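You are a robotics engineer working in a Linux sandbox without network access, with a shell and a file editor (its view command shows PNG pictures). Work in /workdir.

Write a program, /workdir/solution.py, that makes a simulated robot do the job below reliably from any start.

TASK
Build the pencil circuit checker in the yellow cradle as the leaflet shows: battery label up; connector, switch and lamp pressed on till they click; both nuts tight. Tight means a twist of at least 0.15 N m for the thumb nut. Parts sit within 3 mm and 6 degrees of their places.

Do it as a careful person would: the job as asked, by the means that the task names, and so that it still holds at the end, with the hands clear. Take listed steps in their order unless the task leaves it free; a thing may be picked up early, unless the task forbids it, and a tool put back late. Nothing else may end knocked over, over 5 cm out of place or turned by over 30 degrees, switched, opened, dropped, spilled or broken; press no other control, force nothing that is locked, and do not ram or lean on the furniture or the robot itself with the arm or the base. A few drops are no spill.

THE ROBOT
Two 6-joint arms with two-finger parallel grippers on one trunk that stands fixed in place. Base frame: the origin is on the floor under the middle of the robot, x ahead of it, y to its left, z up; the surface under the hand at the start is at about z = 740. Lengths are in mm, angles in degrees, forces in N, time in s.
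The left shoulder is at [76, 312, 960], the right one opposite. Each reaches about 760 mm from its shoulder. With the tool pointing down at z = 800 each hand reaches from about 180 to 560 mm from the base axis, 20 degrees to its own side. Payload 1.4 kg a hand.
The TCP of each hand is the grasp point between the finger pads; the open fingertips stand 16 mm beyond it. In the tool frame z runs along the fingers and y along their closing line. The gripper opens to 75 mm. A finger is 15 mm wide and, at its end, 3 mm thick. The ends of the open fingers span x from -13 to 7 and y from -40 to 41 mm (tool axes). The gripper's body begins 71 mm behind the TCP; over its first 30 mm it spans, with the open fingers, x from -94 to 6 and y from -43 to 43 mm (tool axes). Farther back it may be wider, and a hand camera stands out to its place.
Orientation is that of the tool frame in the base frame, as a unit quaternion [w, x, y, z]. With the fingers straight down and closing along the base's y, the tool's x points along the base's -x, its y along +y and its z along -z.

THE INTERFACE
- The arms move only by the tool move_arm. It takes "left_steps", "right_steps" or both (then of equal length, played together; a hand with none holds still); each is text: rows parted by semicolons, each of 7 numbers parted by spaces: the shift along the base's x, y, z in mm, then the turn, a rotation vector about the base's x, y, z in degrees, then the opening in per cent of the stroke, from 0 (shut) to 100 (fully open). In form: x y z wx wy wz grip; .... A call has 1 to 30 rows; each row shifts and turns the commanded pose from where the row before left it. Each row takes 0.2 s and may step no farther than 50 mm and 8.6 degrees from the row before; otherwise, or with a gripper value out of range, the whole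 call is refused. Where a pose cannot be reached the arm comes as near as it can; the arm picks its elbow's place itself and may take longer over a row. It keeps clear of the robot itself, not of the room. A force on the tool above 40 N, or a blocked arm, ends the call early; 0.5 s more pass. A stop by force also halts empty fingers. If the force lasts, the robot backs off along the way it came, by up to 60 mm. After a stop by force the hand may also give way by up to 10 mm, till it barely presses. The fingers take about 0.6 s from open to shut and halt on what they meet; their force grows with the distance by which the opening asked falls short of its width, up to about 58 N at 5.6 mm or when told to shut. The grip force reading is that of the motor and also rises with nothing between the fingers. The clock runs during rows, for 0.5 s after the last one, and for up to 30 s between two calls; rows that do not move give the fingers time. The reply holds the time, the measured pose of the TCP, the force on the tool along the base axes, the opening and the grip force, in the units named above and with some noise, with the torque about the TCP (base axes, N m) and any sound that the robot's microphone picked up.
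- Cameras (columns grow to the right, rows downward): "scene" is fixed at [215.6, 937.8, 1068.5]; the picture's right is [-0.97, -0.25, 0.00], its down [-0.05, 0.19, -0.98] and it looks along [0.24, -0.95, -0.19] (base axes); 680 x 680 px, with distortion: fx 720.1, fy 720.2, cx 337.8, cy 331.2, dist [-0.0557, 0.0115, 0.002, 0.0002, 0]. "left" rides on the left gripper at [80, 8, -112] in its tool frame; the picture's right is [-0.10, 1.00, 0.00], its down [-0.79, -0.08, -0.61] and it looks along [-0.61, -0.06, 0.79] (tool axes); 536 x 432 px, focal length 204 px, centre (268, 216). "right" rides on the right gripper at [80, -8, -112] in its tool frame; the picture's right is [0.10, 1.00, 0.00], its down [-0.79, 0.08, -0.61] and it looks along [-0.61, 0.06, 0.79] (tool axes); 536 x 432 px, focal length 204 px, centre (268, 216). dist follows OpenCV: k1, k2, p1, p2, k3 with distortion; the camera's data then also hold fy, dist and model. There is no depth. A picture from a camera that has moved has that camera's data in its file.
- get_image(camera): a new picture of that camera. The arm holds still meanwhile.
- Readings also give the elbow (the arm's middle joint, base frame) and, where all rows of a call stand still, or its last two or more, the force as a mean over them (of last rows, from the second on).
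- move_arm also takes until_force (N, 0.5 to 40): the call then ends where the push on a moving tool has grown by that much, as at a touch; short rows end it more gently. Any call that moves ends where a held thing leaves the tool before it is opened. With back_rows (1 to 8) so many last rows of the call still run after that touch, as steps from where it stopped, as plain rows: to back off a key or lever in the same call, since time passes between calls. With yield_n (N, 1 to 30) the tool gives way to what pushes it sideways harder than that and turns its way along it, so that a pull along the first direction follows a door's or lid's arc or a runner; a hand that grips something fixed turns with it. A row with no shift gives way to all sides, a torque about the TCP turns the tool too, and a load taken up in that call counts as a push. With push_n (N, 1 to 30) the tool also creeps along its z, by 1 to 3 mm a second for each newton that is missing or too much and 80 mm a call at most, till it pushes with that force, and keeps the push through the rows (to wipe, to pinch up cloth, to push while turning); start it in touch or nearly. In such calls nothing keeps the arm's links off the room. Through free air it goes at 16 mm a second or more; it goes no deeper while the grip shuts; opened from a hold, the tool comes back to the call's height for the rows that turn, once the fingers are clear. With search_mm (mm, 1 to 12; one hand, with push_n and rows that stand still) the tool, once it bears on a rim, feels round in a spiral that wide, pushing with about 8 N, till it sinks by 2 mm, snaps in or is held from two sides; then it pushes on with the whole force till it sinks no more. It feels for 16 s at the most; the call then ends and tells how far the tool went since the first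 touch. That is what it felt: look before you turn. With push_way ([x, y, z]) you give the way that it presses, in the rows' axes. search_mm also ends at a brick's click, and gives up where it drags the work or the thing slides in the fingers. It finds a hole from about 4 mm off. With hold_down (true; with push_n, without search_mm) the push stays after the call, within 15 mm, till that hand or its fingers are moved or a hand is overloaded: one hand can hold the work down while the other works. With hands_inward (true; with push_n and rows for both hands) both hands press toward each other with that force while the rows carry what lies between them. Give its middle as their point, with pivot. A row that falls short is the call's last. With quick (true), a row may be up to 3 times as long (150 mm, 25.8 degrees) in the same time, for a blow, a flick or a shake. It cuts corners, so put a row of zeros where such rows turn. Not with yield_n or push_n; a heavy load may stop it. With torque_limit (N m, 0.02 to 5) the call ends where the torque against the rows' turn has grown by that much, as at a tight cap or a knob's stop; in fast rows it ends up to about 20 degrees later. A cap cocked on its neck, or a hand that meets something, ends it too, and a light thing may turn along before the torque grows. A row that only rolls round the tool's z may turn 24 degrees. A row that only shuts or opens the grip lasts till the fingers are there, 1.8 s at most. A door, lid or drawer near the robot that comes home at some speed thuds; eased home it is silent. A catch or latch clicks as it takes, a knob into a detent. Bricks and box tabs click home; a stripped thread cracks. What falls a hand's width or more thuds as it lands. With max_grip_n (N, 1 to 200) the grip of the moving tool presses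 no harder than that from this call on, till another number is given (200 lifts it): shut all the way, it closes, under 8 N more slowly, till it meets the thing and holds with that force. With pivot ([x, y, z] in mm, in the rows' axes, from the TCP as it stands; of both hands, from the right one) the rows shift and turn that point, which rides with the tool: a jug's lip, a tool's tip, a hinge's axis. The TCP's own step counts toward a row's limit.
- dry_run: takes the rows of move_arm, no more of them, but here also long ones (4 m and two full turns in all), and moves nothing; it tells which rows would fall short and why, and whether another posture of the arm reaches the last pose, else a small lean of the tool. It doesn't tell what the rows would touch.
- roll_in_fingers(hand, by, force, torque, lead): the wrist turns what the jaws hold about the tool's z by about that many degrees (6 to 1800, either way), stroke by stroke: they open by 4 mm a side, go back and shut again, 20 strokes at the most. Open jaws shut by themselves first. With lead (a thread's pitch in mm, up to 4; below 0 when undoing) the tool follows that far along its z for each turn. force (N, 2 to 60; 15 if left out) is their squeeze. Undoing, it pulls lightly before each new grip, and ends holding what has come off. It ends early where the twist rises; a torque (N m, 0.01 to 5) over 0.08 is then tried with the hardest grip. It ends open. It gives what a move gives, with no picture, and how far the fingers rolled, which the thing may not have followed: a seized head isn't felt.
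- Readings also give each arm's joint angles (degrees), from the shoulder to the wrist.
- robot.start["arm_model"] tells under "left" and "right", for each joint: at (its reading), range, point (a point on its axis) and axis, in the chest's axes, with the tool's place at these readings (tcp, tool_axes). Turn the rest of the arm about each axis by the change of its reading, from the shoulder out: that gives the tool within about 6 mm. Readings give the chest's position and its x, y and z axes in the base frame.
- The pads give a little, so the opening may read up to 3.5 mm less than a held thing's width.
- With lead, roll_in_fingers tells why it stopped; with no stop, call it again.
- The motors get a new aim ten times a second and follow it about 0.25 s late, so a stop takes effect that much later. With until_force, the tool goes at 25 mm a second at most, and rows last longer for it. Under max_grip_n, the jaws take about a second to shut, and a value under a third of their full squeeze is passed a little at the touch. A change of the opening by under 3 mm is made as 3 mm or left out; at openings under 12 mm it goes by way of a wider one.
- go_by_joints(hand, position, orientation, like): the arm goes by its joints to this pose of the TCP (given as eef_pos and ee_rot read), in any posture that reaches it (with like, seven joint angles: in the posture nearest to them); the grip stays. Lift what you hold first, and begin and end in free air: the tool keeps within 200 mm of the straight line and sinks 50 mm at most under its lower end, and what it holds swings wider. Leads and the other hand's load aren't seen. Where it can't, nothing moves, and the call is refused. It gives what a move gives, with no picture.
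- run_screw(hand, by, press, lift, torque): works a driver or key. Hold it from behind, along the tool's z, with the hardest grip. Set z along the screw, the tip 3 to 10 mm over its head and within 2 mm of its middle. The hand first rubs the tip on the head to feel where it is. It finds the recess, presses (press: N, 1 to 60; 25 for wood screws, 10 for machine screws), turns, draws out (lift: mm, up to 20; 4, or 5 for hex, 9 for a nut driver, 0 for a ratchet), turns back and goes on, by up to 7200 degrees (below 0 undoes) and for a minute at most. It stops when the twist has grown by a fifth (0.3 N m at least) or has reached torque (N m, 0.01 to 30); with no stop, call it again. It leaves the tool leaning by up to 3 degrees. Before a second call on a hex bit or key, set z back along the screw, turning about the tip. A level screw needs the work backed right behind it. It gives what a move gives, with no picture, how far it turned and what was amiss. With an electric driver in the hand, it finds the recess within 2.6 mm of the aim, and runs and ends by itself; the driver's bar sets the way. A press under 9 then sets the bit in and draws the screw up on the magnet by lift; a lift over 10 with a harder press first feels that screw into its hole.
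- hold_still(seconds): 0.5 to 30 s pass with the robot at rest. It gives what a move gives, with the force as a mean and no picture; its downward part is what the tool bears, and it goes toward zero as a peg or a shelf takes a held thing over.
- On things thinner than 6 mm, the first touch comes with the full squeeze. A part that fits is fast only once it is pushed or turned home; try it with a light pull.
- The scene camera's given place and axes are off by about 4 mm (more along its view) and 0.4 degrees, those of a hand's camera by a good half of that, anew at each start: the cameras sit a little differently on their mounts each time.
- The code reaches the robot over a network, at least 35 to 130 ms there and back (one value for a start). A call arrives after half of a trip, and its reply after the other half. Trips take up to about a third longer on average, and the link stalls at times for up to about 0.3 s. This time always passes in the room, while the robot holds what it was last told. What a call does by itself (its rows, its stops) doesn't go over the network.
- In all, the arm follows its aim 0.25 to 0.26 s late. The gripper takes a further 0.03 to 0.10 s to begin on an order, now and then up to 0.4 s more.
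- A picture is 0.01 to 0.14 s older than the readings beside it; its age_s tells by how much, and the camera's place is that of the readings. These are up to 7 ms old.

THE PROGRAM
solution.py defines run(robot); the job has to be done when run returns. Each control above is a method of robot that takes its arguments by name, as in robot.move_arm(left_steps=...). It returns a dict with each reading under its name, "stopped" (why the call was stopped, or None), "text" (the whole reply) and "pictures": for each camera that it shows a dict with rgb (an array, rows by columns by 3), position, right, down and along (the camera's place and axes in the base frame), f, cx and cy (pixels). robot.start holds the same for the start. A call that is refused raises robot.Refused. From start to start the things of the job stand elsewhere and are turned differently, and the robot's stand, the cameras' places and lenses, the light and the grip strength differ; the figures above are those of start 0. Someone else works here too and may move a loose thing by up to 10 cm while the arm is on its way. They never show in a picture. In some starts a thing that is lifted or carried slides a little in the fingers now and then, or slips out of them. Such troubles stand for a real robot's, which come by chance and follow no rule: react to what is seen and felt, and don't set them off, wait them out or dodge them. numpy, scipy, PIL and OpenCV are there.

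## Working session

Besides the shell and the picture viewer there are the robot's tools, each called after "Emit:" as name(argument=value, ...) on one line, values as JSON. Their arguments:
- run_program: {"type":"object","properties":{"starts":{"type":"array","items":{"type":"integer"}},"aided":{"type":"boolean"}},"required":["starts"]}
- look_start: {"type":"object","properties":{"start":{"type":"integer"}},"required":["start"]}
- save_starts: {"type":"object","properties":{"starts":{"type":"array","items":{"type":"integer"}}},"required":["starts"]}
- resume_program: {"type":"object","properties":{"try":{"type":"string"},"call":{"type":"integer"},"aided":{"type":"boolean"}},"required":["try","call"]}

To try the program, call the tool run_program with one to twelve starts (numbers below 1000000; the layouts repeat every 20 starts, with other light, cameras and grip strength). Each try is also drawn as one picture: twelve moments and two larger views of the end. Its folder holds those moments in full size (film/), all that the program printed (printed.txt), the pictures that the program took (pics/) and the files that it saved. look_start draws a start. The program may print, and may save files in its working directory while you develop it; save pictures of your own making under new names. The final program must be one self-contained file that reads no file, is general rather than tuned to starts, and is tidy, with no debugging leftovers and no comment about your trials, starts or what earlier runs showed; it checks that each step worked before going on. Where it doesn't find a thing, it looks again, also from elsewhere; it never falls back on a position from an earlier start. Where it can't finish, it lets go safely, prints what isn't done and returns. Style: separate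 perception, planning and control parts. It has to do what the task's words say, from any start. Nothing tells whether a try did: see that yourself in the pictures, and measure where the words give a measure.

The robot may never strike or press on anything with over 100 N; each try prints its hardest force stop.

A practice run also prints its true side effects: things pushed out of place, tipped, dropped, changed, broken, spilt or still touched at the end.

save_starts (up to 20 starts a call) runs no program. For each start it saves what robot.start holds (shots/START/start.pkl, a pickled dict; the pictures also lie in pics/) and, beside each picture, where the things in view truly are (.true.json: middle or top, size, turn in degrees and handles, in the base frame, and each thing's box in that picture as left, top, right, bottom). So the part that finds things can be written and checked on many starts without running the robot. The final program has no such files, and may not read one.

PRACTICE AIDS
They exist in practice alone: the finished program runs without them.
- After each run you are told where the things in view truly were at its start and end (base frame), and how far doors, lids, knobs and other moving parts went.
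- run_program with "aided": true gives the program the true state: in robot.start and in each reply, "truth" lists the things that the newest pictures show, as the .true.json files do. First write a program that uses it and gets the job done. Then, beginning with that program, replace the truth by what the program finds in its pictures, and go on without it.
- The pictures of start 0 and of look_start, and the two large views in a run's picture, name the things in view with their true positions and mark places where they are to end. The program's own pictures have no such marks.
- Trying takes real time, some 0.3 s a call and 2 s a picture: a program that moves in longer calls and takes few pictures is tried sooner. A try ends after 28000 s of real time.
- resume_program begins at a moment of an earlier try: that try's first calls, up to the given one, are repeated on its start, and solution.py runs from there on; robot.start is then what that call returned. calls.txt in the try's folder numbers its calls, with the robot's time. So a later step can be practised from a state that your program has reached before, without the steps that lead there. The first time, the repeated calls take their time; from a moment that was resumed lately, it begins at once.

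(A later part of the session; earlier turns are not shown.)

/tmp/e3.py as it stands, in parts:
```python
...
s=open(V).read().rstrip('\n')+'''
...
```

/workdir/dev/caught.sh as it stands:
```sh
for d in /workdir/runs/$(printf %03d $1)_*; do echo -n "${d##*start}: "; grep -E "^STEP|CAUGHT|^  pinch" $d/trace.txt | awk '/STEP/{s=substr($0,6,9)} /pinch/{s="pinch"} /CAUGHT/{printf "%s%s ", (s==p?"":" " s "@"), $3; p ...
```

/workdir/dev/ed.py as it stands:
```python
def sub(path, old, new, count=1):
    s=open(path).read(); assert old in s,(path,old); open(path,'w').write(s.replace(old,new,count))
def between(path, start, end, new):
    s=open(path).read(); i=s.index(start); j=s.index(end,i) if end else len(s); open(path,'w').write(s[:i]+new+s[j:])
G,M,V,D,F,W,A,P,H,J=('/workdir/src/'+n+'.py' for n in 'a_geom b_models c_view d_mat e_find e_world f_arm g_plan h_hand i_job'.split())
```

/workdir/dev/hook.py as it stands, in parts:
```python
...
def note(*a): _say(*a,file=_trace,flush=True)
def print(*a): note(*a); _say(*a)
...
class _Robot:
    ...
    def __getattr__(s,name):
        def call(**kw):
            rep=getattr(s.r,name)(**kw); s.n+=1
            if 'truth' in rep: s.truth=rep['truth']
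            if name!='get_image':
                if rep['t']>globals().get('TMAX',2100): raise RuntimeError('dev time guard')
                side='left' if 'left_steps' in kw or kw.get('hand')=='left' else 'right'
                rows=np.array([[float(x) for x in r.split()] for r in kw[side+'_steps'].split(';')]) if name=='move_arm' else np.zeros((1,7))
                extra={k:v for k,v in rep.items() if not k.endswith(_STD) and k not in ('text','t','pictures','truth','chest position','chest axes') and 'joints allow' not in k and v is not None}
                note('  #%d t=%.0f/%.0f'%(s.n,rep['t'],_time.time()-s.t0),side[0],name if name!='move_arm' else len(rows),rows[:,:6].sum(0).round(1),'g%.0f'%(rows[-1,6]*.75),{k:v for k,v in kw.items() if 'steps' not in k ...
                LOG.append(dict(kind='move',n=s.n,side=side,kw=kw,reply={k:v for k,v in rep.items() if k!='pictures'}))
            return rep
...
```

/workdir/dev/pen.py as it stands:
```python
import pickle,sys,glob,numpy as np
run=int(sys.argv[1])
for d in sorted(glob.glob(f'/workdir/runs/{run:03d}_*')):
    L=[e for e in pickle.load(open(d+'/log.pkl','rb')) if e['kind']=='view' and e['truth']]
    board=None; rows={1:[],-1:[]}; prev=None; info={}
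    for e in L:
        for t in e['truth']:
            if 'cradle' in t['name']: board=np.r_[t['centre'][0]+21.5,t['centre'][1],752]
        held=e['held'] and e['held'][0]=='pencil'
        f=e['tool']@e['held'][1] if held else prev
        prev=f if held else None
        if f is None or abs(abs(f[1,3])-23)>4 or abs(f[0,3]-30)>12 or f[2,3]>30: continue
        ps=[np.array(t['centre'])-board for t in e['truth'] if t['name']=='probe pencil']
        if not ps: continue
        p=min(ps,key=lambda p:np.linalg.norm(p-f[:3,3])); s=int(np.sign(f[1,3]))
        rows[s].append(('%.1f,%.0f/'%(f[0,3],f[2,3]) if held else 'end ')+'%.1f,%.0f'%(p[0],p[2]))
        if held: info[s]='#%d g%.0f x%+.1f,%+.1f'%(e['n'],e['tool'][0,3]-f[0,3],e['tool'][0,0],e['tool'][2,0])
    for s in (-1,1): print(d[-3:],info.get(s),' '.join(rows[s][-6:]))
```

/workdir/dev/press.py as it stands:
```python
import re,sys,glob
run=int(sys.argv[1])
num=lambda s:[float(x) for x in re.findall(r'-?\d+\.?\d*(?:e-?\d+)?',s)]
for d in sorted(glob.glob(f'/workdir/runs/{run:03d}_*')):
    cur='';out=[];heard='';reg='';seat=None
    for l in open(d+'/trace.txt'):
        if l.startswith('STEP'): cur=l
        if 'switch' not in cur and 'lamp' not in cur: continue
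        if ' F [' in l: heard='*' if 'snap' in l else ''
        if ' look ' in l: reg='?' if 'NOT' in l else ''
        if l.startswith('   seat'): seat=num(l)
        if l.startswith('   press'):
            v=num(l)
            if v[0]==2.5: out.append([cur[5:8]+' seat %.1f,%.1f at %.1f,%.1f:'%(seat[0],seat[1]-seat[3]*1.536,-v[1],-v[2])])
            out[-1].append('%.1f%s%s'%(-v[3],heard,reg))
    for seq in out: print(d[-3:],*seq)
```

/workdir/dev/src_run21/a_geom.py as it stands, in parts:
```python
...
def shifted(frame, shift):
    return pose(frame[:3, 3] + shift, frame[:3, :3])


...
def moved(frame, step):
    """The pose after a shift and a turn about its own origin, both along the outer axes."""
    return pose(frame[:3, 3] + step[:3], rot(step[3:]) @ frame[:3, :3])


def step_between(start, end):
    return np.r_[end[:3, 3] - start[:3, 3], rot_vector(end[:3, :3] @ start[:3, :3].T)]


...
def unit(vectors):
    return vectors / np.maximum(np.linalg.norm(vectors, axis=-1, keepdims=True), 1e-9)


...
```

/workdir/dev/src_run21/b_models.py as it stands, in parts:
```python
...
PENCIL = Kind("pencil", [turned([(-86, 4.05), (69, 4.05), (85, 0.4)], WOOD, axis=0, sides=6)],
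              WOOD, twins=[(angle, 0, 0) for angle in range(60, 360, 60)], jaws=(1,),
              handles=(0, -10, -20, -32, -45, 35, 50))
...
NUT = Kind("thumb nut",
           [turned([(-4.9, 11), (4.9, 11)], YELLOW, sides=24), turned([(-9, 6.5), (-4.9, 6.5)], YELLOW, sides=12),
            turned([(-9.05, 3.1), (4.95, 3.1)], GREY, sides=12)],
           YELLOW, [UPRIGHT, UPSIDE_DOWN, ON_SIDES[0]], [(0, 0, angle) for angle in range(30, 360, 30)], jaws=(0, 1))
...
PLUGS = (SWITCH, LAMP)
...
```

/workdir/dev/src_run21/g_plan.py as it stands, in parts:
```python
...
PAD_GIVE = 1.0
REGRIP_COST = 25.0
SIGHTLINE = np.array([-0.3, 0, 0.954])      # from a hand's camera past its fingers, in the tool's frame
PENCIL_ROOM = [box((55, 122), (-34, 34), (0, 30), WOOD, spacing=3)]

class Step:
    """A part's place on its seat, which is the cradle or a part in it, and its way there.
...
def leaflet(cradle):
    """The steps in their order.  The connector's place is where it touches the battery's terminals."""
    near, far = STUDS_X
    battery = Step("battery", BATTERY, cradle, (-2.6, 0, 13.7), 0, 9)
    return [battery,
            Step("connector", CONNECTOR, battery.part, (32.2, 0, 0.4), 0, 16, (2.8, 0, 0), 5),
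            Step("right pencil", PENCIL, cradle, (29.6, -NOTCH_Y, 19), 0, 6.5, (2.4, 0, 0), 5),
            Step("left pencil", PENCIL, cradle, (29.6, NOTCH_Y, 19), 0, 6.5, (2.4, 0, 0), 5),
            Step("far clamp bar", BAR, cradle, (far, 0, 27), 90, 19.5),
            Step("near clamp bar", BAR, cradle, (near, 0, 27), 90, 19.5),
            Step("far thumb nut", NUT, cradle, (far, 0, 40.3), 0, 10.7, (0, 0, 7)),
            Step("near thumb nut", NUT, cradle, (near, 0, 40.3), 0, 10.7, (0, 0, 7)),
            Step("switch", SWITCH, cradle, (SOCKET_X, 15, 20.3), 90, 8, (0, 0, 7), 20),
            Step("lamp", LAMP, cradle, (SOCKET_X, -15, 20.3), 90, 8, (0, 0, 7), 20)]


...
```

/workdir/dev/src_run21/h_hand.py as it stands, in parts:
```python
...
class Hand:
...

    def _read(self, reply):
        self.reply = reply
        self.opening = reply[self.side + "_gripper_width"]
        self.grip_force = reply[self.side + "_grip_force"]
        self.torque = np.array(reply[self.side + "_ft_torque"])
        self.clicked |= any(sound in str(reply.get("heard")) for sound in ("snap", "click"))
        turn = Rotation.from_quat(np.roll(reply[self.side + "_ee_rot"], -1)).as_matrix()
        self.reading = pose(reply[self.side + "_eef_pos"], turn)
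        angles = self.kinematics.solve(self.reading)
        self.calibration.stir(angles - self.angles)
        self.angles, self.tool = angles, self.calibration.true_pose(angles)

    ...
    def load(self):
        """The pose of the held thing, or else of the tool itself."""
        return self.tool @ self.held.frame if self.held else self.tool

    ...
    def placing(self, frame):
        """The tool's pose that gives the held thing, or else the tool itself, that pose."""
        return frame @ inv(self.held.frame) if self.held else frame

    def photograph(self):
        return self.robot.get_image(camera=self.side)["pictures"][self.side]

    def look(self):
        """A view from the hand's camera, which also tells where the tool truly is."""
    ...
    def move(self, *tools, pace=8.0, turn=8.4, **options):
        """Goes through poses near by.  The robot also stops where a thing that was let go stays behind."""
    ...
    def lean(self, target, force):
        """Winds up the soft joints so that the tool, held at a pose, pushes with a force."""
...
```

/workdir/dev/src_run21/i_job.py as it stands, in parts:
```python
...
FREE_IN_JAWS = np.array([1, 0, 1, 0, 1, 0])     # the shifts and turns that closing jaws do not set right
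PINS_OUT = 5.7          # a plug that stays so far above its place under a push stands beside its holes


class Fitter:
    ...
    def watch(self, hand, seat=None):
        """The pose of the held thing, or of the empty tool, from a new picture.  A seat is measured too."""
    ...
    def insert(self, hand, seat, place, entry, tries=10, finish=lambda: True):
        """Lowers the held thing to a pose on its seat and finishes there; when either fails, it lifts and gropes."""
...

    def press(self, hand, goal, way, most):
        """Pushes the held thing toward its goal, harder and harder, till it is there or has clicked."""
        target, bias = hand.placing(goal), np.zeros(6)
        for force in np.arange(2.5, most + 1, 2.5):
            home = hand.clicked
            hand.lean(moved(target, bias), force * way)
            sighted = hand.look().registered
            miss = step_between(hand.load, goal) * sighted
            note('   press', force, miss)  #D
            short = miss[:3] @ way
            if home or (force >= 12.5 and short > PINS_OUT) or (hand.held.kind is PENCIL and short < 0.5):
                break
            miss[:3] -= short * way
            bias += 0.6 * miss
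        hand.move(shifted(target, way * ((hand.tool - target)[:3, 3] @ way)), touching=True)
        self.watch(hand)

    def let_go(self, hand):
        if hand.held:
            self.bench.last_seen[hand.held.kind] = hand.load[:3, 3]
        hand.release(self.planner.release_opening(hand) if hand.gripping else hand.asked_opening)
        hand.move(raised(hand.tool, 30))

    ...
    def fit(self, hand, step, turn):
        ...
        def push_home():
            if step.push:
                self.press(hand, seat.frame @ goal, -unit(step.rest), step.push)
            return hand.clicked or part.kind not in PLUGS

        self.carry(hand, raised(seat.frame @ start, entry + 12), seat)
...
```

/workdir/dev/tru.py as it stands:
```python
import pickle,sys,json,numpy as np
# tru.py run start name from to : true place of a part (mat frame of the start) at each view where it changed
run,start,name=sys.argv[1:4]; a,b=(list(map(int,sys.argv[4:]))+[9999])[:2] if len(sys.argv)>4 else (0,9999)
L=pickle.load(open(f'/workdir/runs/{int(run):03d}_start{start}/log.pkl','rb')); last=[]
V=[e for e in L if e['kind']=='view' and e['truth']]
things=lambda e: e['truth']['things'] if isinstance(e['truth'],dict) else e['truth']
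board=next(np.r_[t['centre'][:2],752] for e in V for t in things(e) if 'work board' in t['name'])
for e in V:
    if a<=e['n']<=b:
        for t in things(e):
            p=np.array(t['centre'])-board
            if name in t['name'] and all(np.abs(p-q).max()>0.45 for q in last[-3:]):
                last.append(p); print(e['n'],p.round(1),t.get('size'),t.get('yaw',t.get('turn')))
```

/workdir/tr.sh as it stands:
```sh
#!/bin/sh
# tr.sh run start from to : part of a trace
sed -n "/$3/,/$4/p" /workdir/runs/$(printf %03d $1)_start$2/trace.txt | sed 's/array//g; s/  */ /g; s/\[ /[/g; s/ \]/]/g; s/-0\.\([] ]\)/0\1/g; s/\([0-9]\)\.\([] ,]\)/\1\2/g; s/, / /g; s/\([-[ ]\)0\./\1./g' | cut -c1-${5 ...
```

```bash
cd /workdir && sed -n '473,476p;115p' runs/021_start188/calls.txt | cut -c1-200; grep -c . runs/021_start188/calls.txt; grep -i "heard\|snap" runs/021_start188/calls.txt | head -3; python3 dev/pen.py 21 | grep "^194\|^180\|^189\|^163\|^190"; python3 dev/tru.py 21 194 pencil 150 | awk '{print $1,$2,$3,$4,$5}' | grep " 2[2-4]\. " | tr '\n' ' '; grep -n "STEP\|strokes" -A1 runs/021_start194/trace.txt | grep -o "STEP.*\|#[0-9]* " | tr '\n' ' '; grep -A3 "STEP" runs/021_start194/trace.txt | grep -o "STEP.*\|^ *#[0-9]* " | tr -s ' \n' ' '
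```

```text
115 215.7 s move_arm
473 776.5 s move_arm
474 776.7 s get_image
475 778.0 s move_arm
476 778.1 s get_image
1125
163 #195 g-3 x-0.9,-0.4 32.4,24/31.5,24 32.8,20/32.5,19 31.2,19/30.5,19 29.6,19/29.5,19 30.1,19/30.5,19 end 30.5,19
163 #226 g-27 x-0.9,-0.5 31.1,23/31.5,23 31.8,19/32.5,19 30.7,19/30.5,19 29.6,19/29.5,19 29.7,19/30.5,19 end 30.5,19
180 #148 g-25 x-0.9,-0.4 32.1,29/31.5,29 32.9,23/32.5,23 32.9,19/32.5,19 30.5,19/29.5,19 30.9,19/30.5,19 end 30.5,19
180 #173 g-5 x-0.9,-0.4 32.5,27/31.5,27 33.1,23/32.5,23 32.9,19/32.5,19 30.5,19/29.5,19 32.6,19/31.5,19 end 31.5,19
189 #238 g-2 x-1.0,-0.1 32.0,28/31.5,28 32.7,23/31.5,23 31.9,19/30.5,19 29.8,19/29.5,19 30.2,19/30.5,19 end 30.5,19
189 #273 g1 x-1.0,+0.0 31.6,27/32.5,27 31.9,23/32.5,23 32.0,19/32.5,19 29.2,19/29.5,19 29.4,19/30.5,19 end 30.5,19
190 #182 g1 x-1.0,-0.0 31.8,29/30.5,29 31.0,22/30.5,22 31.5,19/30.5,19 29.6,19/29.5,19 29.6,19/29.5,19 end 29.5,19
190 #271 g1 x-1.0,-0.0 32.4,28/32.5,28 32.8,22/33.5,22 31.5,19/32.5,19 29.2,19/29.5,19 29.3,19/29.5,19 end 29.5,19
194 #180 g-37 x-0.9,-0.4 33.5,23/32.5,24 33.2,19/32.5,20 31.7,19/30.5,19 30.1,19/30.5,19 29.9,19/30.5,19 end 30.5,19
194 #213 g-5 x-0.9,-0.4 32.2,22/32.5,23 32.5,19/32.5,19 31.5,19/31.5,19 29.8,19/29.5,19 30.1,19/30.5,19 end 30.5,19
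197 [31. 22. 42.] [7.0, 199 [33. 23. 28.] [7.0, 203 [32. 23. 28.] [7.0, 205 [32. 24. 23.] [7.0, 207 [32. 23. 19.] [7.0, 209 [31. 23. 19.] [7.0, 211 [29. 23. 19.] [7.0, 213 [30. 23. 19.] [7.0, 250 [31. 23. 19.] [7.0, 334 [31. 22. 19.] [7.0, 349 [31. 23. 19.] [7.0, 354 [32. 22. 19.] [7.0, 359 [31. 23. 19.] [7.0, 369 [32. 22. 19.] [7.0, 379 [31. 22. 19.] [7.0, 429 [31. 22. 19.] [7.0, 457 [32. 22. 19.] [7.0, 467 [33. 23. 19.] [7.0, 472 [33. 22. 19.] [7.0, 477 [32. 24. 19.] [7.0, 497 [33. 22. 19.] [7.0, 526 [32. 23. 19.] [7.0, 539 [33. 23. 19.] [7.0, 548 [33. 22. 19.] [7.0, 558 [33. 23. 19.] [7.0, 643 [33. 24. 19.] [7.0, 660 [32. 24. 19.] [7.0, 678 [33. 23. 19.] [7.0, STEP battery STEP connector #58  STEP connector STEP connector #99  STEP right pencil STEP left pencil STEP far clamp bar STEP near clamp bar STEP far thumb nut STEP far thumb nut #314  STEP near thumb nut STEP near thumb nut #530  STEP switch #676  STEP switch STEP lamp STEP battery #35 #36 STEP connector #58 #59 #60 STEP connector #64 #65 STEP connector #99 #100 #101 STEP right pencil #122 #123 STEP left pencil #184 #185 STEP far clamp bar #217 #218 STEP near clamp bar #258 #259 STEP far thumb nut #290 #291 STEP far thumb nut #314 #315 STEP near thumb nut #496 #497 STEP near thumb nut #530 #531 STEP switch #676 #677 #678 STEP switch #683 #684 STEP lamp #718 #719 
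```

```bash
cd /workdir && ./tr.sh 21 171 "STEP near thumb" "do not get down" 170 | head -24; ./tr.sh 21 163 "STEP far thumb" "out of reach approached as far as the arm can$" 260 | grep -B5 -m1 "out of reach"
```

```text
STEP near thumb nut
 plan thumb nut True 22.1 ('right' 'open 35/22' ([-6.35 0  11]) 'pick z,x' ([.27 .42 -.87]) ([-.46 -.73 -.5]) 'put' ([-44.12 -.39 47.3]) ([0 0 1]) ([.35 .35 -.87]) ([-.61
 #463 t=666/1524 r 9 [57.2 56.4 -23.8 15.9 -12.5 9.6] g35 F [-.3 -.5 -.5] T [-.02 .01 -.02] w 35.5 .1 
 #464 look [101.8 59.2 53.4] off [-1.9 1.8 0 -.2 .1 .1] 
 recheck [-.11 -.16 -2.09] .62 1.02
 #465 t=669/1527 r 10 [2.8 -2.4 -19.6 0 0 -2] g35 F [.0 -.9 .4] T [.03 .0 -.01] w 35.5 .0 
 #466 look [106.6 56.2 35.8] off [-.4 .4 0 0 0 .2] 
 recheck [-.01 -.15 -2.37] .59 .97
 #467 t=671/1530 r 4 [-2.3 .7 -15.9 -.2 .2 -2.8] g35 F [-1.5 -1.2 .6] T [.01 .0 .01] w 35.5 .0 
 #468 look [106.3 54.9 20.1] off [1.4 -2.4 .1 -.1 .1 -.2] 
 recheck [-.22 .1 -.78] .64 .74
 at grip [-2.14 1.89 -.05 -.21 .1 -.86]
 #469 t=672/1532 r 2 [-2.1 1.6 -.2 -.2 .1 -1.2] g35 F [-.8 -2.2 .1] T [.03 .03 -.01] w 35.5 .1 
 #470 look [104 56 18.1] off [1.1 -2 -.4 -.1 .1 -.1] 
 recheck [.23 .15 -2.4] .66 .80
 at grip [.13 1.05 1.97 .18 .02 -2.01]
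 #471 t=673/1534 r 2 [-.1 1.3 1.1 0 .1 -3.6] g35 F [-.1 -.1 .2] T [.0 -.02 -.01] w 35.5 .0 
 #472 look [102.6 56.7 16.4] off [.7 -1.8 -1.1 0 .1 -.1] 
 recheck [-.07 -.17 .44] .66 .72
 at grip [1.51 .2 3.6 .32 -.22 1.88]
 #473 t=674/1536 r 2 [.7 .2 2.2 .2 -.2 1.6] g35 F [-2.2 -.3 -.5] T [.03 .01 -.04] w 35.5 .0 
 #474 look [105.4 59.8 22.3] off [0 -.4 -.3 -.2 .1 0] 
 recheck [.06 .16 .94] .64 .87
 at grip [-1.1 -2.82 -2.27 -.23 .34 1.88]
 #312 look [50.2 -2.7 82.7] off [-.8 1.4 -.9 0 .1 .2] 
 FITTED far thumb nut [-.11 -.19 0 0 0 0] False
 weights thu 1.01/2004
STEP far thumb nut
 strokes right [.09 .24 -.97] 95
 #313 t=487/1199 r 30 [2.3 -3.7 -3.5 7 -32.2 145.1] g33 F [-1.3 -.5 .9] T [.01 -.05 -.03] w 33.1 .1 {'right hand out of reach approached as far as the arm can': "row 25 (row 25: the arm can't take that pose from this posture; short by 4.0 mm and 8.0 degrees)"}
```

```bash
cd /workdir && cat > /tmp/e2.py <<'EOF'
import sys; sys.path.insert(0,'dev')
from ed import *
sub(H,'''        self.clicked |= any(sound in str(reply.get("heard")) for sound in ("snap", "click"))
''','''        self._listen(reply)
''')
sub(H,'''    def _read(self, reply):
''','''    def _listen(self, reply):
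        self.clicked |= any(sound in str(reply.get("heard")) for sound in ("snap", "click"))

    def _read(self, reply):
''')
sub(H,'''        return self.robot.get_image(camera=self.side)["pictures"][self.side]
''','''        reply = self.robot.get_image(camera=self.side)
        self._listen(reply)
        return reply["pictures"][self.side]
''')
between(J,'    def press(','    def let_go(','''    def press(self, hand, goal, way, most):
        """Pushes the held thing toward its goal, harder and harder, and tells how far short of it it stays."""
        target, bias = hand.placing(goal), np.zeros(6)
        for force in np.arange(2.5, most + 1, 2.5):
            home = hand.clicked
            hand.lean(moved(target, bias), force * way)
            sighted = hand.look().registered
            miss = step_between(hand.load, goal)
            note('   press', force, miss)  #D
            short = miss[:3] @ way
            blocked = any(force >= enough and short > gap for enough, gap in PINS_OUT)
            if home or blocked or (hand.held.kind is PENCIL and short < 0.5):
                break
            miss[:3] -= short * way
            bias += 0.6 * miss * sighted
        if force > LIGHT_PUSH:
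            hand.move(shifted(target, way * ((hand.tool - target)[:3, 3] @ way)), touching=True)
            self.watch(hand)
        return short

''')
sub(J,'''PINS_OUT = 5.7          # a plug that stays so far above its place under a push stands beside its holes
''','''PINS_IN = 3.0           # a plug that is less than this above its place sticks in its holes
PINS_OUT = ((12.5, 5.7), (20, PINS_IN))         # one that stays so far above it under such a push is beside them
''')
sub(J,'''            if step.push:
                self.press(hand, seat.frame @ goal, -unit(step.rest), step.push)
            return hand.clicked or part.kind not in PLUGS
''','''            short = self.press(hand, seat.frame @ goal, -unit(step.rest), step.push) if step.push else 0.0
            return part.kind not in PLUGS or hand.clicked or short < PINS_IN
''')
sub(P,'(2.8, 0, 0), 5)','(2.8, 0, 0), LIGHT_PUSH)')
sub(P,'(2.4, 0, 0), 5)','(2.4, 0, 0), LIGHT_PUSH)',2)
sub(P,'(0, 0, 7), 20)','(0, 0, 7), FIRM_PUSH)',2)
sub(P,'REGRIP_COST = 25.0\n','REGRIP_COST = 25.0\nLIGHT_PUSH, FIRM_PUSH = 5.0, 27.5\n')
sub(P,'''            Step("far thumb nut", NUT, cradle, (far, 0, 40.3), 0, 10.7, (0, 0, 7)),
            Step("near thumb nut", NUT, cradle, (near, 0, 40.3), 0, 10.7, (0, 0, 7)),
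''','''            Step("near thumb nut", NUT, cradle, (near, 0, 40.3), 0, 10.7, (0, 0, 7)),
            Step("far thumb nut", NUT, cradle, (far, 0, 40.3), 0, 10.7, (0, 0, 7)),
''')
sub('/workdir/dev/hook.py',"""            if name!='get_image':
""","""            if name=='get_image' and (rep.get('heard') or 'snap' in rep['text']): note('  #%d PICTURE heard'%s.n,rep.get('heard'))
            if name!='get_image':
""")
EOF
python3 /tmp/e2.py; python3 dev/press.py 21 | grep "^190\|^189\|^194" | cut -c1-100;  sh dev/caught.sh 21 | cut -c1-200
```

```text
189 swi seat 0.0,0.6 at 0.1,-0.5: 4.8 4.0 1.4* 0.3
189 lam seat -0.1,0.1 at 0.1,-0.2: 5.0 4.4 2.5 0.9* 0.8
190 swi seat 0.0,0.7 at 0.1,0.6: 7.9 7.9 7.8 7.8 7.7
190 swi seat 0.4,0.5 at 1.2,0.3: 7.6 7.5 7.4 7.3 7.2
190 swi seat 0.3,0.5 at -0.5,-0.1: 7.8 7.8 7.8 7.7 7.7
190 swi seat 0.0,0.3 at -1.0,-0.6: 7.8 7.8 7.8 7.8 7.8
190 swi seat 0.2,0.4 at 1.0,0.5: 7.5 7.4 7.3 7.1 6.2
190 swi seat 0.3,0.3 at 0.4,-0.1: 6.8 6.7 6.4 6.3 6.3
190 swi seat -0.2,0.7 at 0.1,-0.1: 4.8 4.7 4.7 1.0 -2.3* -2.3
190 lam seat 0.0,0.7 at -0.3,0.3: 6.0 5.9 3.8 0.4* 0.4
194 swi seat 0.5,0.8 at 0.3,-0.5: 4.3 3.7 0.4* 0.3
194 lam seat 0.6,0.7 at 0.2,-0.6: 5.0 4.0 0.8* 0.8
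163:  pinch@4.0  switch@None 
164:  pinch@4.6  switch@None None None None 
171:  lamp@None None 0.0 
172:  battery@4.7  lamp@None 
175:  switch@None 
180:  lamp@None None None None 0.0 
181:  battery@4.6  switch@None 
186:  battery@4.7 4.8 4.6 
188:  switch@None None None None 0.0 None None None None 0.0 6.5 6.5 6.5  far clamp@5.3 5.4 5.7 5.6 
189:  battery@4.2 4.2  near clam@2.2 
190:  battery@4.6 4.7  switch@None 0.0 None None 0.0 None None None 0.0 0.0 
194:  far clamp@20.2 
```

```bash
cd /workdir; grep -l "search_mm\|push_n" -r dev runs/*/trace.txt 2>/dev/null | head; for r in 19 20 21; do python3 dev/press.py $r | awk '{print $1,$2}' | sort | uniq -c | awk '{print $1}' | sort -n | uniq -c | tr '\n' ';'; echo; done
```

```text
dev/exp_stiff.py
     18 1;
     20 1;
     14 1;      4 2;      1 3;      2 5;      1 7;      1 8;
```

```bash
cd /workdir && python3 dev/press.py 20 | cut -c1-100; cat dev/press.py; diff dev/src_run20/i_job.py dev/src_run21/i_job.py | grep -A12 -B3 "short"; ./tr.sh 21 164 "STEP switch" "CAUGHT" 150 | grep "press\|lowered\|line up\|plan\|gripped"
```

```text
160 swi seat 0.5,0.8 at 0.1,-0.2: 7.4 7.2 4.6 0.9* 0.8
160 lam seat 0.7,-0.1 at 0.2,0.6: 7.2 7.0 6.8 4.1 0.6* 0.6
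161 swi seat 0.1,0.2 at 0.1,-0.2: 4.5 1.9* 1.0
161 lam seat -0.1,0.1 at 0.3,-0.2: 5.0 4.4 4.3 1.0* 0.9
162 swi seat 0.3,0.7 at 0.2,0.2: 7.3 7.1 3.9 0.6* 0.6
162 lam seat 0.5,1.0 at -0.5,-0.1: 4.8 4.5 0.9* 0.8
164 swi seat 0.1,0.7 at -0.7,0.1: 4.2 1.1* 0.8
164 lam seat 0.7,0.3 at 0.1,-0.2: 6.8 5.0 1.4* 1.0
165 swi seat 0.4,0.6 at -0.1,-0.6: 4.4 4.2 0.8* 0.8
165 lam seat 0.3,0.3 at 0.2,0.1: 4.0 0.7* 0.6
166 swi seat 0.1,0.6 at 0.1,-0.5: 5.7 3.5 3.5 0.4* 0.3
166 lam seat 0.1,0.1 at -0.2,-0.0: 6.1 4.1 0.9* 0.8
167 swi seat 0.6,0.6 at -0.3,-0.7: 6.2 5.8 4.1 0.3* 0.2
167 lam seat 0.5,0.5 at 0.0,-0.4: 4.0 1.0* 0.8
171 swi seat 0.3,0.6 at -0.2,-0.2: 6.0 4.4 4.1 0.9* 0.7
171 lam seat 0.3,0.2 at 0.3,0.0: 6.3 6.1 4.6 0.8* 0.8
172 swi seat 0.0,0.1 at 0.5,-0.1: 4.9 4.1 0.8* 0.8
172 lam seat 0.2,0.1 at 0.4,0.2: 4.6 4.4 4.3 4.1 1.5 -2.2* -2.2
173 swi seat -0.1,0.8 at -0.1,-0.6: 4.9 4.3 3.6 0.5* 0.4
173 lam seat -0.2,0.0 at 0.1,-0.4: 4.7 3.9 0.5* 0.4
import re,sys,glob
run=int(sys.argv[1])
num=lambda s:[float(x) for x in re.findall(r'-?\d+\.?\d*(?:e-?\d+)?',s)]
for d in sorted(glob.glob(f'/workdir/runs/{run:03d}_*')):
    cur='';out=[];heard='';reg='';seat=None
    for l in open(d+'/trace.txt'):
        if l.startswith('STEP'): cur=l
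        if 'switch' not in cur and 'lamp' not in cur: continue
        if ' F [' in l: heard='*' if 'snap' in l else ''
        if ' look ' in l: reg='?' if 'NOT' in l else ''
        if l.startswith('   seat'): seat=num(l)
        if l.startswith('   press'):
            v=num(l)
            if v[0]==2.5: out.append([cur[5:8]+' seat %.1f,%.1f at %.1f,%.1f:'%(seat[0],seat[1]-seat[3]*1.536,-v[1],-v[2])])
            out[-1].append('%.1f%s%s'%(-v[3],heard,reg))
    for seq in out: print(d[-3:],*seq)
267c272,273
<             if home or (force >= 12.5 and miss[:3] @ way > PINS_OUT):
---
>             short = miss[:3] @ way
>             if home or (force >= 12.5 and short > PINS_OUT) or (hand.held.kind is PENCIL and short < 0.5):
269c275
<             miss[:3] -= way * (miss[:3] @ way)
---
>             miss[:3] -= short * way
 plan switch True 9.1 ('right' 'open 29/16' ([0  0  12.7]) 'pick z,x' ([0 -0 -1]) ([-.97 .22 0]) 'put' ([-88.07 15.46 20.3]) ([0 0 1]) ([0 0 -1]) ([-.
 gripped [.5 .28 .27 0 .06 -3.63] before [.34 -.27 .27 .08 .05 -.21]
 line up [-.98 .44 -1.32 .47 -.19 -.34]
 line up [-.73 -1.32 -.36 .19 0 -.14]
 line up [-.33 -.02 .16 .15 .01 .23]
 lowered -1.0 [.19 .26 -2.41 .38 -.08 .28] 2.5
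 press 2.5 [.16 .67 -6.4 .48 .11 -.52]
 press 5.0 [.15 .74 -6.36 .31 .1 -.53]
 press 7.5 [-.01 .79 -6.36 .08 -.48 -.23]
 press 10.0 [.09 .84 -6.29 -.23 -.09 -.23]
 press 12.5 [.04 .77 -6.3 0 .04 -.37]
```

```bash
cd /workdir && diff dev/src_run20/i_job.py dev/src_run21/i_job.py | grep -A9 -B9 "refine_held"; ./tr.sh 21 175 "plan switch True [0-9]" "FITTED switch" 130 | grep "watch\|lowered\|plan\|gripped\|CAUGHT" | tail -22; for r in 20 21; do echo $r; ./tr.sh $r 171 "STEP lamp" "press 7.5" 150 | grep "watch\|plan\|gripped\|press\|recheck\|seat" ; done
```

```text
>         if thing.kind is PENCIL:
>             note('   unflush', step_between(inv(grip.tool), inv(hand.tool) @ seen.frame))  #D
>             seen = flush(seen, view, self.bench.scenery())
188,191c196
<         axes = hand.tool[:3, :3]
<         freedom = np.zeros((6, 5))
<         freedom[:3, 0], freedom[:3, 1], freedom[3:, 2:] = (0, 0, 2), 0.5 * axes[:, 1], axes * (0.5, 2, 1)
<         seen, support = refine(thing, [view], self.bench.scenery(), freedom)
---
>         seen = refine_held(thing, view, self.bench.scenery(), hand.tool[:3, :3])
193c198
<         note('   watch', seen.place, 'in hand', slide, '%.2f' % support)  #D
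---
>         note('   watch', seen.place, 'in hand', slide)  #D
259c264
<         """Pushes the held thing toward its goal, harder and harder, till just after a click."""
---
>         """Pushes the held thing toward its goal, harder and harder, till it is there or has clicked."""
267c272,273
 watch [-40.37 -249.01 29.6] in hand [0 0 .15 .18 -.04 -.11]
 watch [-40.96 -249 26.3] in hand [0 .01 -.05 .08 .23 -.02]
 lowered 7.3 [.46 .02 -.55 .08 -.06 .18] .6
 watch [-40.44 -248.98 21.67] in hand [0 0 -.08 .12 -.15 -.09]
 lowered 3.2 [-.07 -.01 -.11 .04 -.02 .2] .1
 watch [-40.29 -248.95 18.64] in hand [0 0 .07 0 .12 .02]
 lowered -1.0 [-.22 -.05 -1.12 .04 .11 .2] 1.1
 plan switch True 10.6 ('right' 'open 29/16' ([0  0  14.2]) 'pick z,x' ([0 0 -1]) ([-.01 -1  0]) 'put' ([-87.69 15.68 20.3]) ([0 0
 gripped [.09 .17 -.98 0 .02 -.4] before [.06 -.67 -.98 -.1 .02 1.08]
 watch [-86.85 15.97 41.64] in hand [-.04 0 .03 .91 .05 -.07]
 watch [-88.49 15.45 30.06] in hand [-.01 0 -.01 .82 -.01 -.18]
 watch [-86.42 15.12 30.76] in hand [-.07 0 -.04 .88 -.01 -.21]
 watch [-87.3 15.79 30.98] in hand [-.04 0 -.02 .73 .02 -.18]
 watch [-88.02 15.02 26.53] in hand [-.04 0 .01 .49 .02 -.17]
 lowered -1.0 [.58 .6 -.22 -.33 -.04 -.01] .3
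 watch [-87.74 14.83 25.04] in hand [.04 0 .03 .34 -.01 -.13]
 CAUGHT at None spot [0 0] landed [-.37 -.78] lead [.18 .39]
 watch [-87.62 15.64 30.35] in hand [-.04 0 .05 .57 -.01 -.18]
 watch [-86.74 15.88 30.7] in hand [0 0 .04 .41 -.02 -.1]
 watch [-86.83 15.9 27.07] in hand [-.06 0 .06 .5 -.01 -.13]
 lowered -1.0 [-.51 -.25 -.72 -.29 .02 .09] .8
 watch [-87.26 16.5 18.12] in hand [.05 0 .16 -.48 0 .07]
20
 plan lamp True 10.5 ('right' 'open 29/16' ([0  0  12.7]) 'pick z,x' ([-0 -0 -1]) ([.25 .97 0]) 'put' ([-87.88 -14.37 20.3]) ([0 0 1]) ([0 0 -1]) ([-.
 recheck [.59 .13 -.06] .73 1.08
 recheck [-.01 0 .28] .70 1.06
 recheck [.01 .02 -.3] .66 1.05
 recheck [.03 -.03 .82] .67 1.05
 recheck [-.02 .06 -.57] .68 1.04
 recheck [-.01 -.05 .27] .65 1.04
 gripped [-.07 -.22 -.7 0 .1 .99] before [-.38 -.83 -.7 .14 .1 .14]
 watch [-87.63 -13.81 44.42] in hand [-.02 0 .19 -1.37 -.01 .07] .52
 seat [.4 -.24 0] -.47 .53
 watch [-87.15 -13.45 29.15] in hand [.07 0 -.04 .3 -.01 .03] .54
 seat [.39 -.3 0] -.45 .49
 watch [-87.3 -14.6 29.16] in hand [.07 0 .02 .17 0 -.01] .56
 seat [.29 -.28 0] -.36 .49
 watch [-87.71 -14.19 30.07] in hand [.01 0 -.07 .26 0 -.06] .54
 seat [.3 -.3 0] -.35 .50
 watch [-87.39 -14.28 28.59] in hand [.06 0 -.02 .27 -.01 -.02] .55
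 press 2.5 [-.35 -.01 -6.29 -.04 .01 .07]
 press 5.0 [-.35 .12 -6.13 .27 .24 .23]
 press 7.5 [-.32 .45 -4.64 .34 .32 .14]
21
 plan lamp True 10.5 ('right' 'open 29/16' ([0  0  12.7]) 'pick z,x' ([-0 -0 -1]) ([.26 .97 0]) 'put' ([-87.68 -14.46 20.3]) ([0 0 1]) ([0 0 -1]) ([-.
 recheck [.53 .12 -.18] .74 1.07
 recheck [.03 -.1 1.03] .70 1.09
 recheck [.04 .14 -.03] .66 1.06
 recheck [-.02 .04 -.16] .70 1.05
 recheck [.03 -.07 .66] .67 1.05
 recheck [-.01 .04 -.55] .69 1.04
 gripped [-1.23 .27 1.82 .01 -.2 -3.44] before [-1.19 -1.74 1.82 .34 -.22 .86]
 watch [-86.86 -11.39 44.58] in hand [-.03 0 .23 -1.38 .12 -.22]
 seat [.45 -.25 0] -.43 .52
 watch [-89.1 -15.73 30.47] in hand [-.18 .01 .06 -1.11 .1 -.16]
 seat [.44 -.32 0] -.41 .49
 watch [-86.75 -13.23 31.5] in hand [.05 0 .3 -.71 .11 -.28]
 seat [.44 -.32 0] -.42 .53
 watch [-87 -14.53 30.73] in hand [-.03 0 .1 -.74 .11 -.28]
 seat [.41 -.34 0] -.39 .52
 watch [-87.93 -15.48 30.97] in hand [-.06 0 .01 -.45 .06 -.13]
 seat [.41 -.37 0] -.40 .52
 watch [-87.33 -14.66 31.82] in hand [.03 0 .16 -.4 .07 -.26]
 seat [.45 -.33 0] -.37 .51
 watch [-88.32 -15.15 28.99] in hand [.04 0 -.05 -.61 .14 -.3]
 press 2.5 [.64 .73 -6.8 .43 -.09 -.05]
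 press 5.0 [.72 .8 -6.74 .38 .18 -.26]
 press 7.5 [.65 .88 -6.73 .34 .05 -.37]
```

```bash
cd /workdir && diff -r dev/src_run20 dev/src_run21 | grep -c .; diff -rq dev/src_run20 dev/src_run21; for r in 16 17 18 19; do echo run $r; python3 dev/press.py $r | grep -v "\*" | cut -c1-90 | head -8; python3 dev/press.py $r | grep -c "\*"; done; for r in 20 21; do echo $r; ./tr.sh $r 171 "STEP lamp" "press 7.5" 150 | tail -14 | grep -v "watch\|seat"; done
```

```text
132
Files dev/src_run20/e_find.py and dev/src_run21/e_find.py differ
Files dev/src_run20/e_world.py and dev/src_run21/e_world.py differ
Files dev/src_run20/g_plan.py and dev/src_run21/g_plan.py differ
Files dev/src_run20/h_hand.py and dev/src_run21/h_hand.py differ
Files dev/src_run20/i_job.py and dev/src_run21/i_job.py differ
run 16
0
run 17
0
run 18
123 lam seat 0.6,0.4 at 1.1,0.8: 7.7 7.7 7.7 7.7 7.7 7.7 7.7 7.7
128 lam seat 0.0,0.1 at -0.6,0.5: 4.5? 6.5 6.4 6.3 1.8? 1.4? 6.0 5.9
128 lam seat 0.6,0.2 at -1.0,0.3: 4.8? 4.4? 3.5? 6.3 6.3 1.2? 6.1 6.0
128 lam seat 0.6,0.3 at -0.3,0.6: 6.8 6.3 3.5? 6.1 2.5? 6.0 5.9 5.8
128 lam seat 0.6,0.4 at -0.2,-1.3: 7.6 7.1 7.1 7.0 7.0 7.0 6.9 6.8
128 lam seat 0.9,0.1 at -0.1,-1.4: 7.1 7.0 7.0 6.9 6.9 6.8 6.7 6.5
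132 lam seat -0.2,0.3 at 0.6,1.1: 6.9 6.7 6.3 6.3 6.3 6.2 6.2 6.1
132 lam seat 0.1,0.3 at 0.5,1.9: 7.1 6.9 6.8 6.6 6.5 6.1 6.1 6.0
23
run 19
18
20
 line up [-.06 -.53 .67 -.16 -.21 -.04]
 #658 t=973/1931 r 3 [-.1 -.2 -4 -.1 -.1 0] g8 F [.3 1.0 4.6] T [.05 .03 -.01] w 15.0 50.6 
 #659 look [-87.7 -14.4 40.6] off [-.5 .6 .1 .1 0 0] 
 lowered -1.0 [-.35 -.44 -2.3 -.19 -.13 -.04] 2.3
 #660 t=975/1936 r 4 [-.5 .5 -7.3 .1 .2 0] g8 F [-.48 1.07 12.77] T [.04 -.02 -.05] w 15.0 50.2 
 #661 look [-87.7 -14.8 38.6] off [0 .8 1.5 .1 -.1 .1] 
 press 2.5 [-.35 -.01 -6.29 -.04 .01 .07]
 #662 t=976/1940 r 3 [-.7 .4 -1.2 .1 .2 .1] g8 F [-1.55 -.03 13.2] T [.08 .03 -.04] w 15.0 50.8 
 #663 look [-87.8 -14.9 38.4] off [.3 .4 1.7 .1 -.1 0] 
 press 5.0 [-.35 .12 -6.13 .27 .24 .23]
 #664 t=978/1945 r 3 [-.7 .4 -1.3 .3 .3 .2] g8 F [-.09 .51 11.95] T [-.02 -.03 -.08] w 15.0 50.2 
 #665 look [-87.8 -15.2 36.9] off [.3 .8 1.5 0 -.2 .1] 
 press 7.5 [-.32 .45 -4.64 .34 .32 .14]
21
 line up [-.31 -.09 -.89 .2 .08 -.03]
 #663 t=958/2143 r 3 [-.1 -.1 -4.9 .2 0 0] g8 F [-1.0 .0 7.7] T [.06 .01 .04] w 15.0 49.7 
 #664 look [-88.1 -16.6 43.4] off [-.1 .3 .8 .1 0 0] 
 lowered -1.0 [.68 .4 -2.72 .43 -.13 .05] 2.8
 #665 t=960/2148 r 4 [-.5 .3 -7.2 .3 .1 .1] g8 F [-1.46 .53 18.62] T [.17 -.05 .12] w 15.0 49.8 
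 #666 look [-88.1 -17 41.5] off [.1 .7 1.9 .1 -.3 0] 
 press 2.5 [.64 .73 -6.8 .43 -.09 -.05]
 #667 t=961/2153 r 3 [-.1 .7 -1.2 .4 .1 0] g8 F [-1.13 1.82 21.37] T [.05 -.02 .09] w 15.0 49.9 
 #668 look [-88.2 -17.1 41.4] off [.2 .9 2.3 0 -.3 .1] 
 press 5.0 [.72 .8 -6.74 .38 .18 -.26]
 #669 t=963/2157 r 3 [0 .6 -1.2 .3 .2 -.1] g8 F [-1.97 1.2 21.22] T [.1 .0 .1] w 15.0 49.5 
 #670 look [-88.1 -17.1 41.4] off [.1 1 2.4 0 -.2 .2] 
 press 7.5 [.65 .88 -6.73 .34 .05 -.37]Traceback (most recent call last):
  File "/workdir/dev/press.py", line 15, in <module>
    out[-1].append('%.1f%s%s'%(-v[3],heard,reg))
    ~~~^^^^
IndexError: list index out of range
Traceback (most recent call last):
  File "/workdir/dev/press.py", line 15, in <module>
    out[-1].append('%.1f%s%s'%(-v[3],heard,reg))
    ~~~^^^^
IndexError: list index out of range
```

```bash
cd /workdir && for s in 163 175 181 190; do echo == $s; ./tr.sh 21 $s "STEP switch" "FITTED switch" 130 | grep "found switch 1\|plan switch\|gripped\|at grip" | cut -c1-100 | tail -7; python3 - <<EOF
import pickle,numpy as np
np.set_printoptions(precision=1,suppress=True)
L=[e for e in pickle.load(open('/workdir/runs/021_start$s/log.pkl','rb')) if e['kind']=='view']
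cr=None;out=[]
for e,e2 in zip(L,L[1:]):
    for t in e['truth']:
        if 'cradle' in t['name']: cr=np.array([t['centre'][0]+21.7,t['centre'][1],752])
    sw=[np.array(t['centre'])-cr+[0,0,1.1] for t in e['truth'] if 'switch' in t['name']]
    if not e['held'] and e2['held'] and e2['held'][0]=='switch': print('picked at',e['n'],sw); out=[]
    if e['held'] and e['held'][0]=='switch' and sw: out.append(sw[0]-(e['tool']@e['held'][1])[:3,3])
print('true-believed',np.mean(out,0))
EOF
done
```

```text
== 163
 at grip [-.24 -.03 .3 .38 .08 -2.81]
 gripped [1.42 .54 -1.46 -.55 -.22 .95] before [1.32 .16 -1.51 -1.31 -.22 2.26]
 found switch 1.57 [-44.07 -253.66 14] [0 0 1] 90
 plan switch True 11.3 ('right' 'open 29/16' ([0  0  14.2]) 'pick z,x' ([0 -0 -1]) ([-0 1 0]) 'put' 
 at grip [-.78 .96 -.85 .21 -.1 .35]
 at grip [.61 .66 .4 .18 -.19 .45]
 gripped [.14 .3 -.88 0 0 .32] before [.15 .09 -.88 -.04 0 -.26]
picked at 574 [array([ 171.3, -257. ,   -0.9])]
picked at 606 [array([ -51.7, -171. ,   11.1])]
picked at 633 [array([ -44.7, -254. ,   17.1])]
true-believed [ 0.  -1.3  3.1]
== 175
 plan switch False 71.9 ('right' 'open 33/20' ([0  11.73 4.86]) 'pick z,x' ([-.38 .03 -.92]) ([-.92 
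 at grip [-.16 .27 -.96 -.25 .11 -.22]
 gripped [-.24 .01 -.71 .32 .15 -.77] before [.37 -.1 -.45 .2 .14 .01]
 found switch 1.58 [-42.53 -248.72 14] [0 0 1] 89
 plan switch True 10.6 ('right' 'open 29/16' ([0  0  14.2]) 'pick z,x' ([0 0 -1]) ([-.01 -1  0]) 'pu
 at grip [1.06 -.31 .21 -.1 -.18 -1.12]
 gripped [.09 .17 -.98 0 .02 -.4] before [.06 -.67 -.98 -.1 .02 1.08]
picked at 556 [array([   3.3, -356. ,   -2.9])]
picked at 582 [array([ -50.7, -108. ,    9.1])]
picked at 626 [array([ -36.7, -138. ,    9.1])]
picked at 654 [array([ -45.7, -249. ,   17.1])]
true-believed [-0.9 -1.1  3.2]
== 181
 gripped [1.6 -.13 -.07 1.18 .52 1.17] before [1.76 .62 -.24 .13 .51 .51]
 found switch 1.36 [-43.85 -249.32 14] [0 0 1] 90
 found switch 1.40 [-44.26 -249.32 14] [0 0 1] 90
 plan switch True 10.1 ('right' 'open 29/16' ([0  0  14.2]) 'pick z,x' ([0 0 -1]) ([-0 -1 0]) 'put' 
 at grip [-.63 -1.04 .83 -.28 .06 -2.05]
 at grip [-.37 -.5 .35 .05 .12 .32]
 gripped [.48 .2 -.63 0 -.07 -.26] before [.42 .07 -.63 -.11 -.07 -.32]
picked at 575 [array([  85.3, -164. ,    9.1])]
picked at 610 [array([ -46.7, -249. ,   17.1])]
true-believed [-1.2 -1.4  3.2]
== 190
 at grip [1.27 -.03 -.05 -.13 -.08 -.94]
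 gripped [.01 -.37 -.46 .98 .32 3.64] before [.3 -1.14 -.54 -.04 .3 .8]
 found switch 1.42 [-43.77 -248.19 14] [0 0 1] 92
 found switch 1.49 [-43.97 -248.68 14] [0 0 1] 91
 plan switch True 19.6 ('right' 'open 33/20' ([0  1.85 14.08]) 'pick z,x' ([.13 0  -.99]) ([-.99 -.0
 at grip [.28 .36 -.9 -.05 -.01 -.36]
 gripped [-.15 .27 .88 .02 -.01 .19] before [-.21 .31 .88 .09 -.01 .35]
picked at 550 [array([-139.7, -258. ,   14.1])]
picked at 759 [array([ -44.7, -250. ,   17.1])]
true-believed [-1.7 -0.8  2.9]
```

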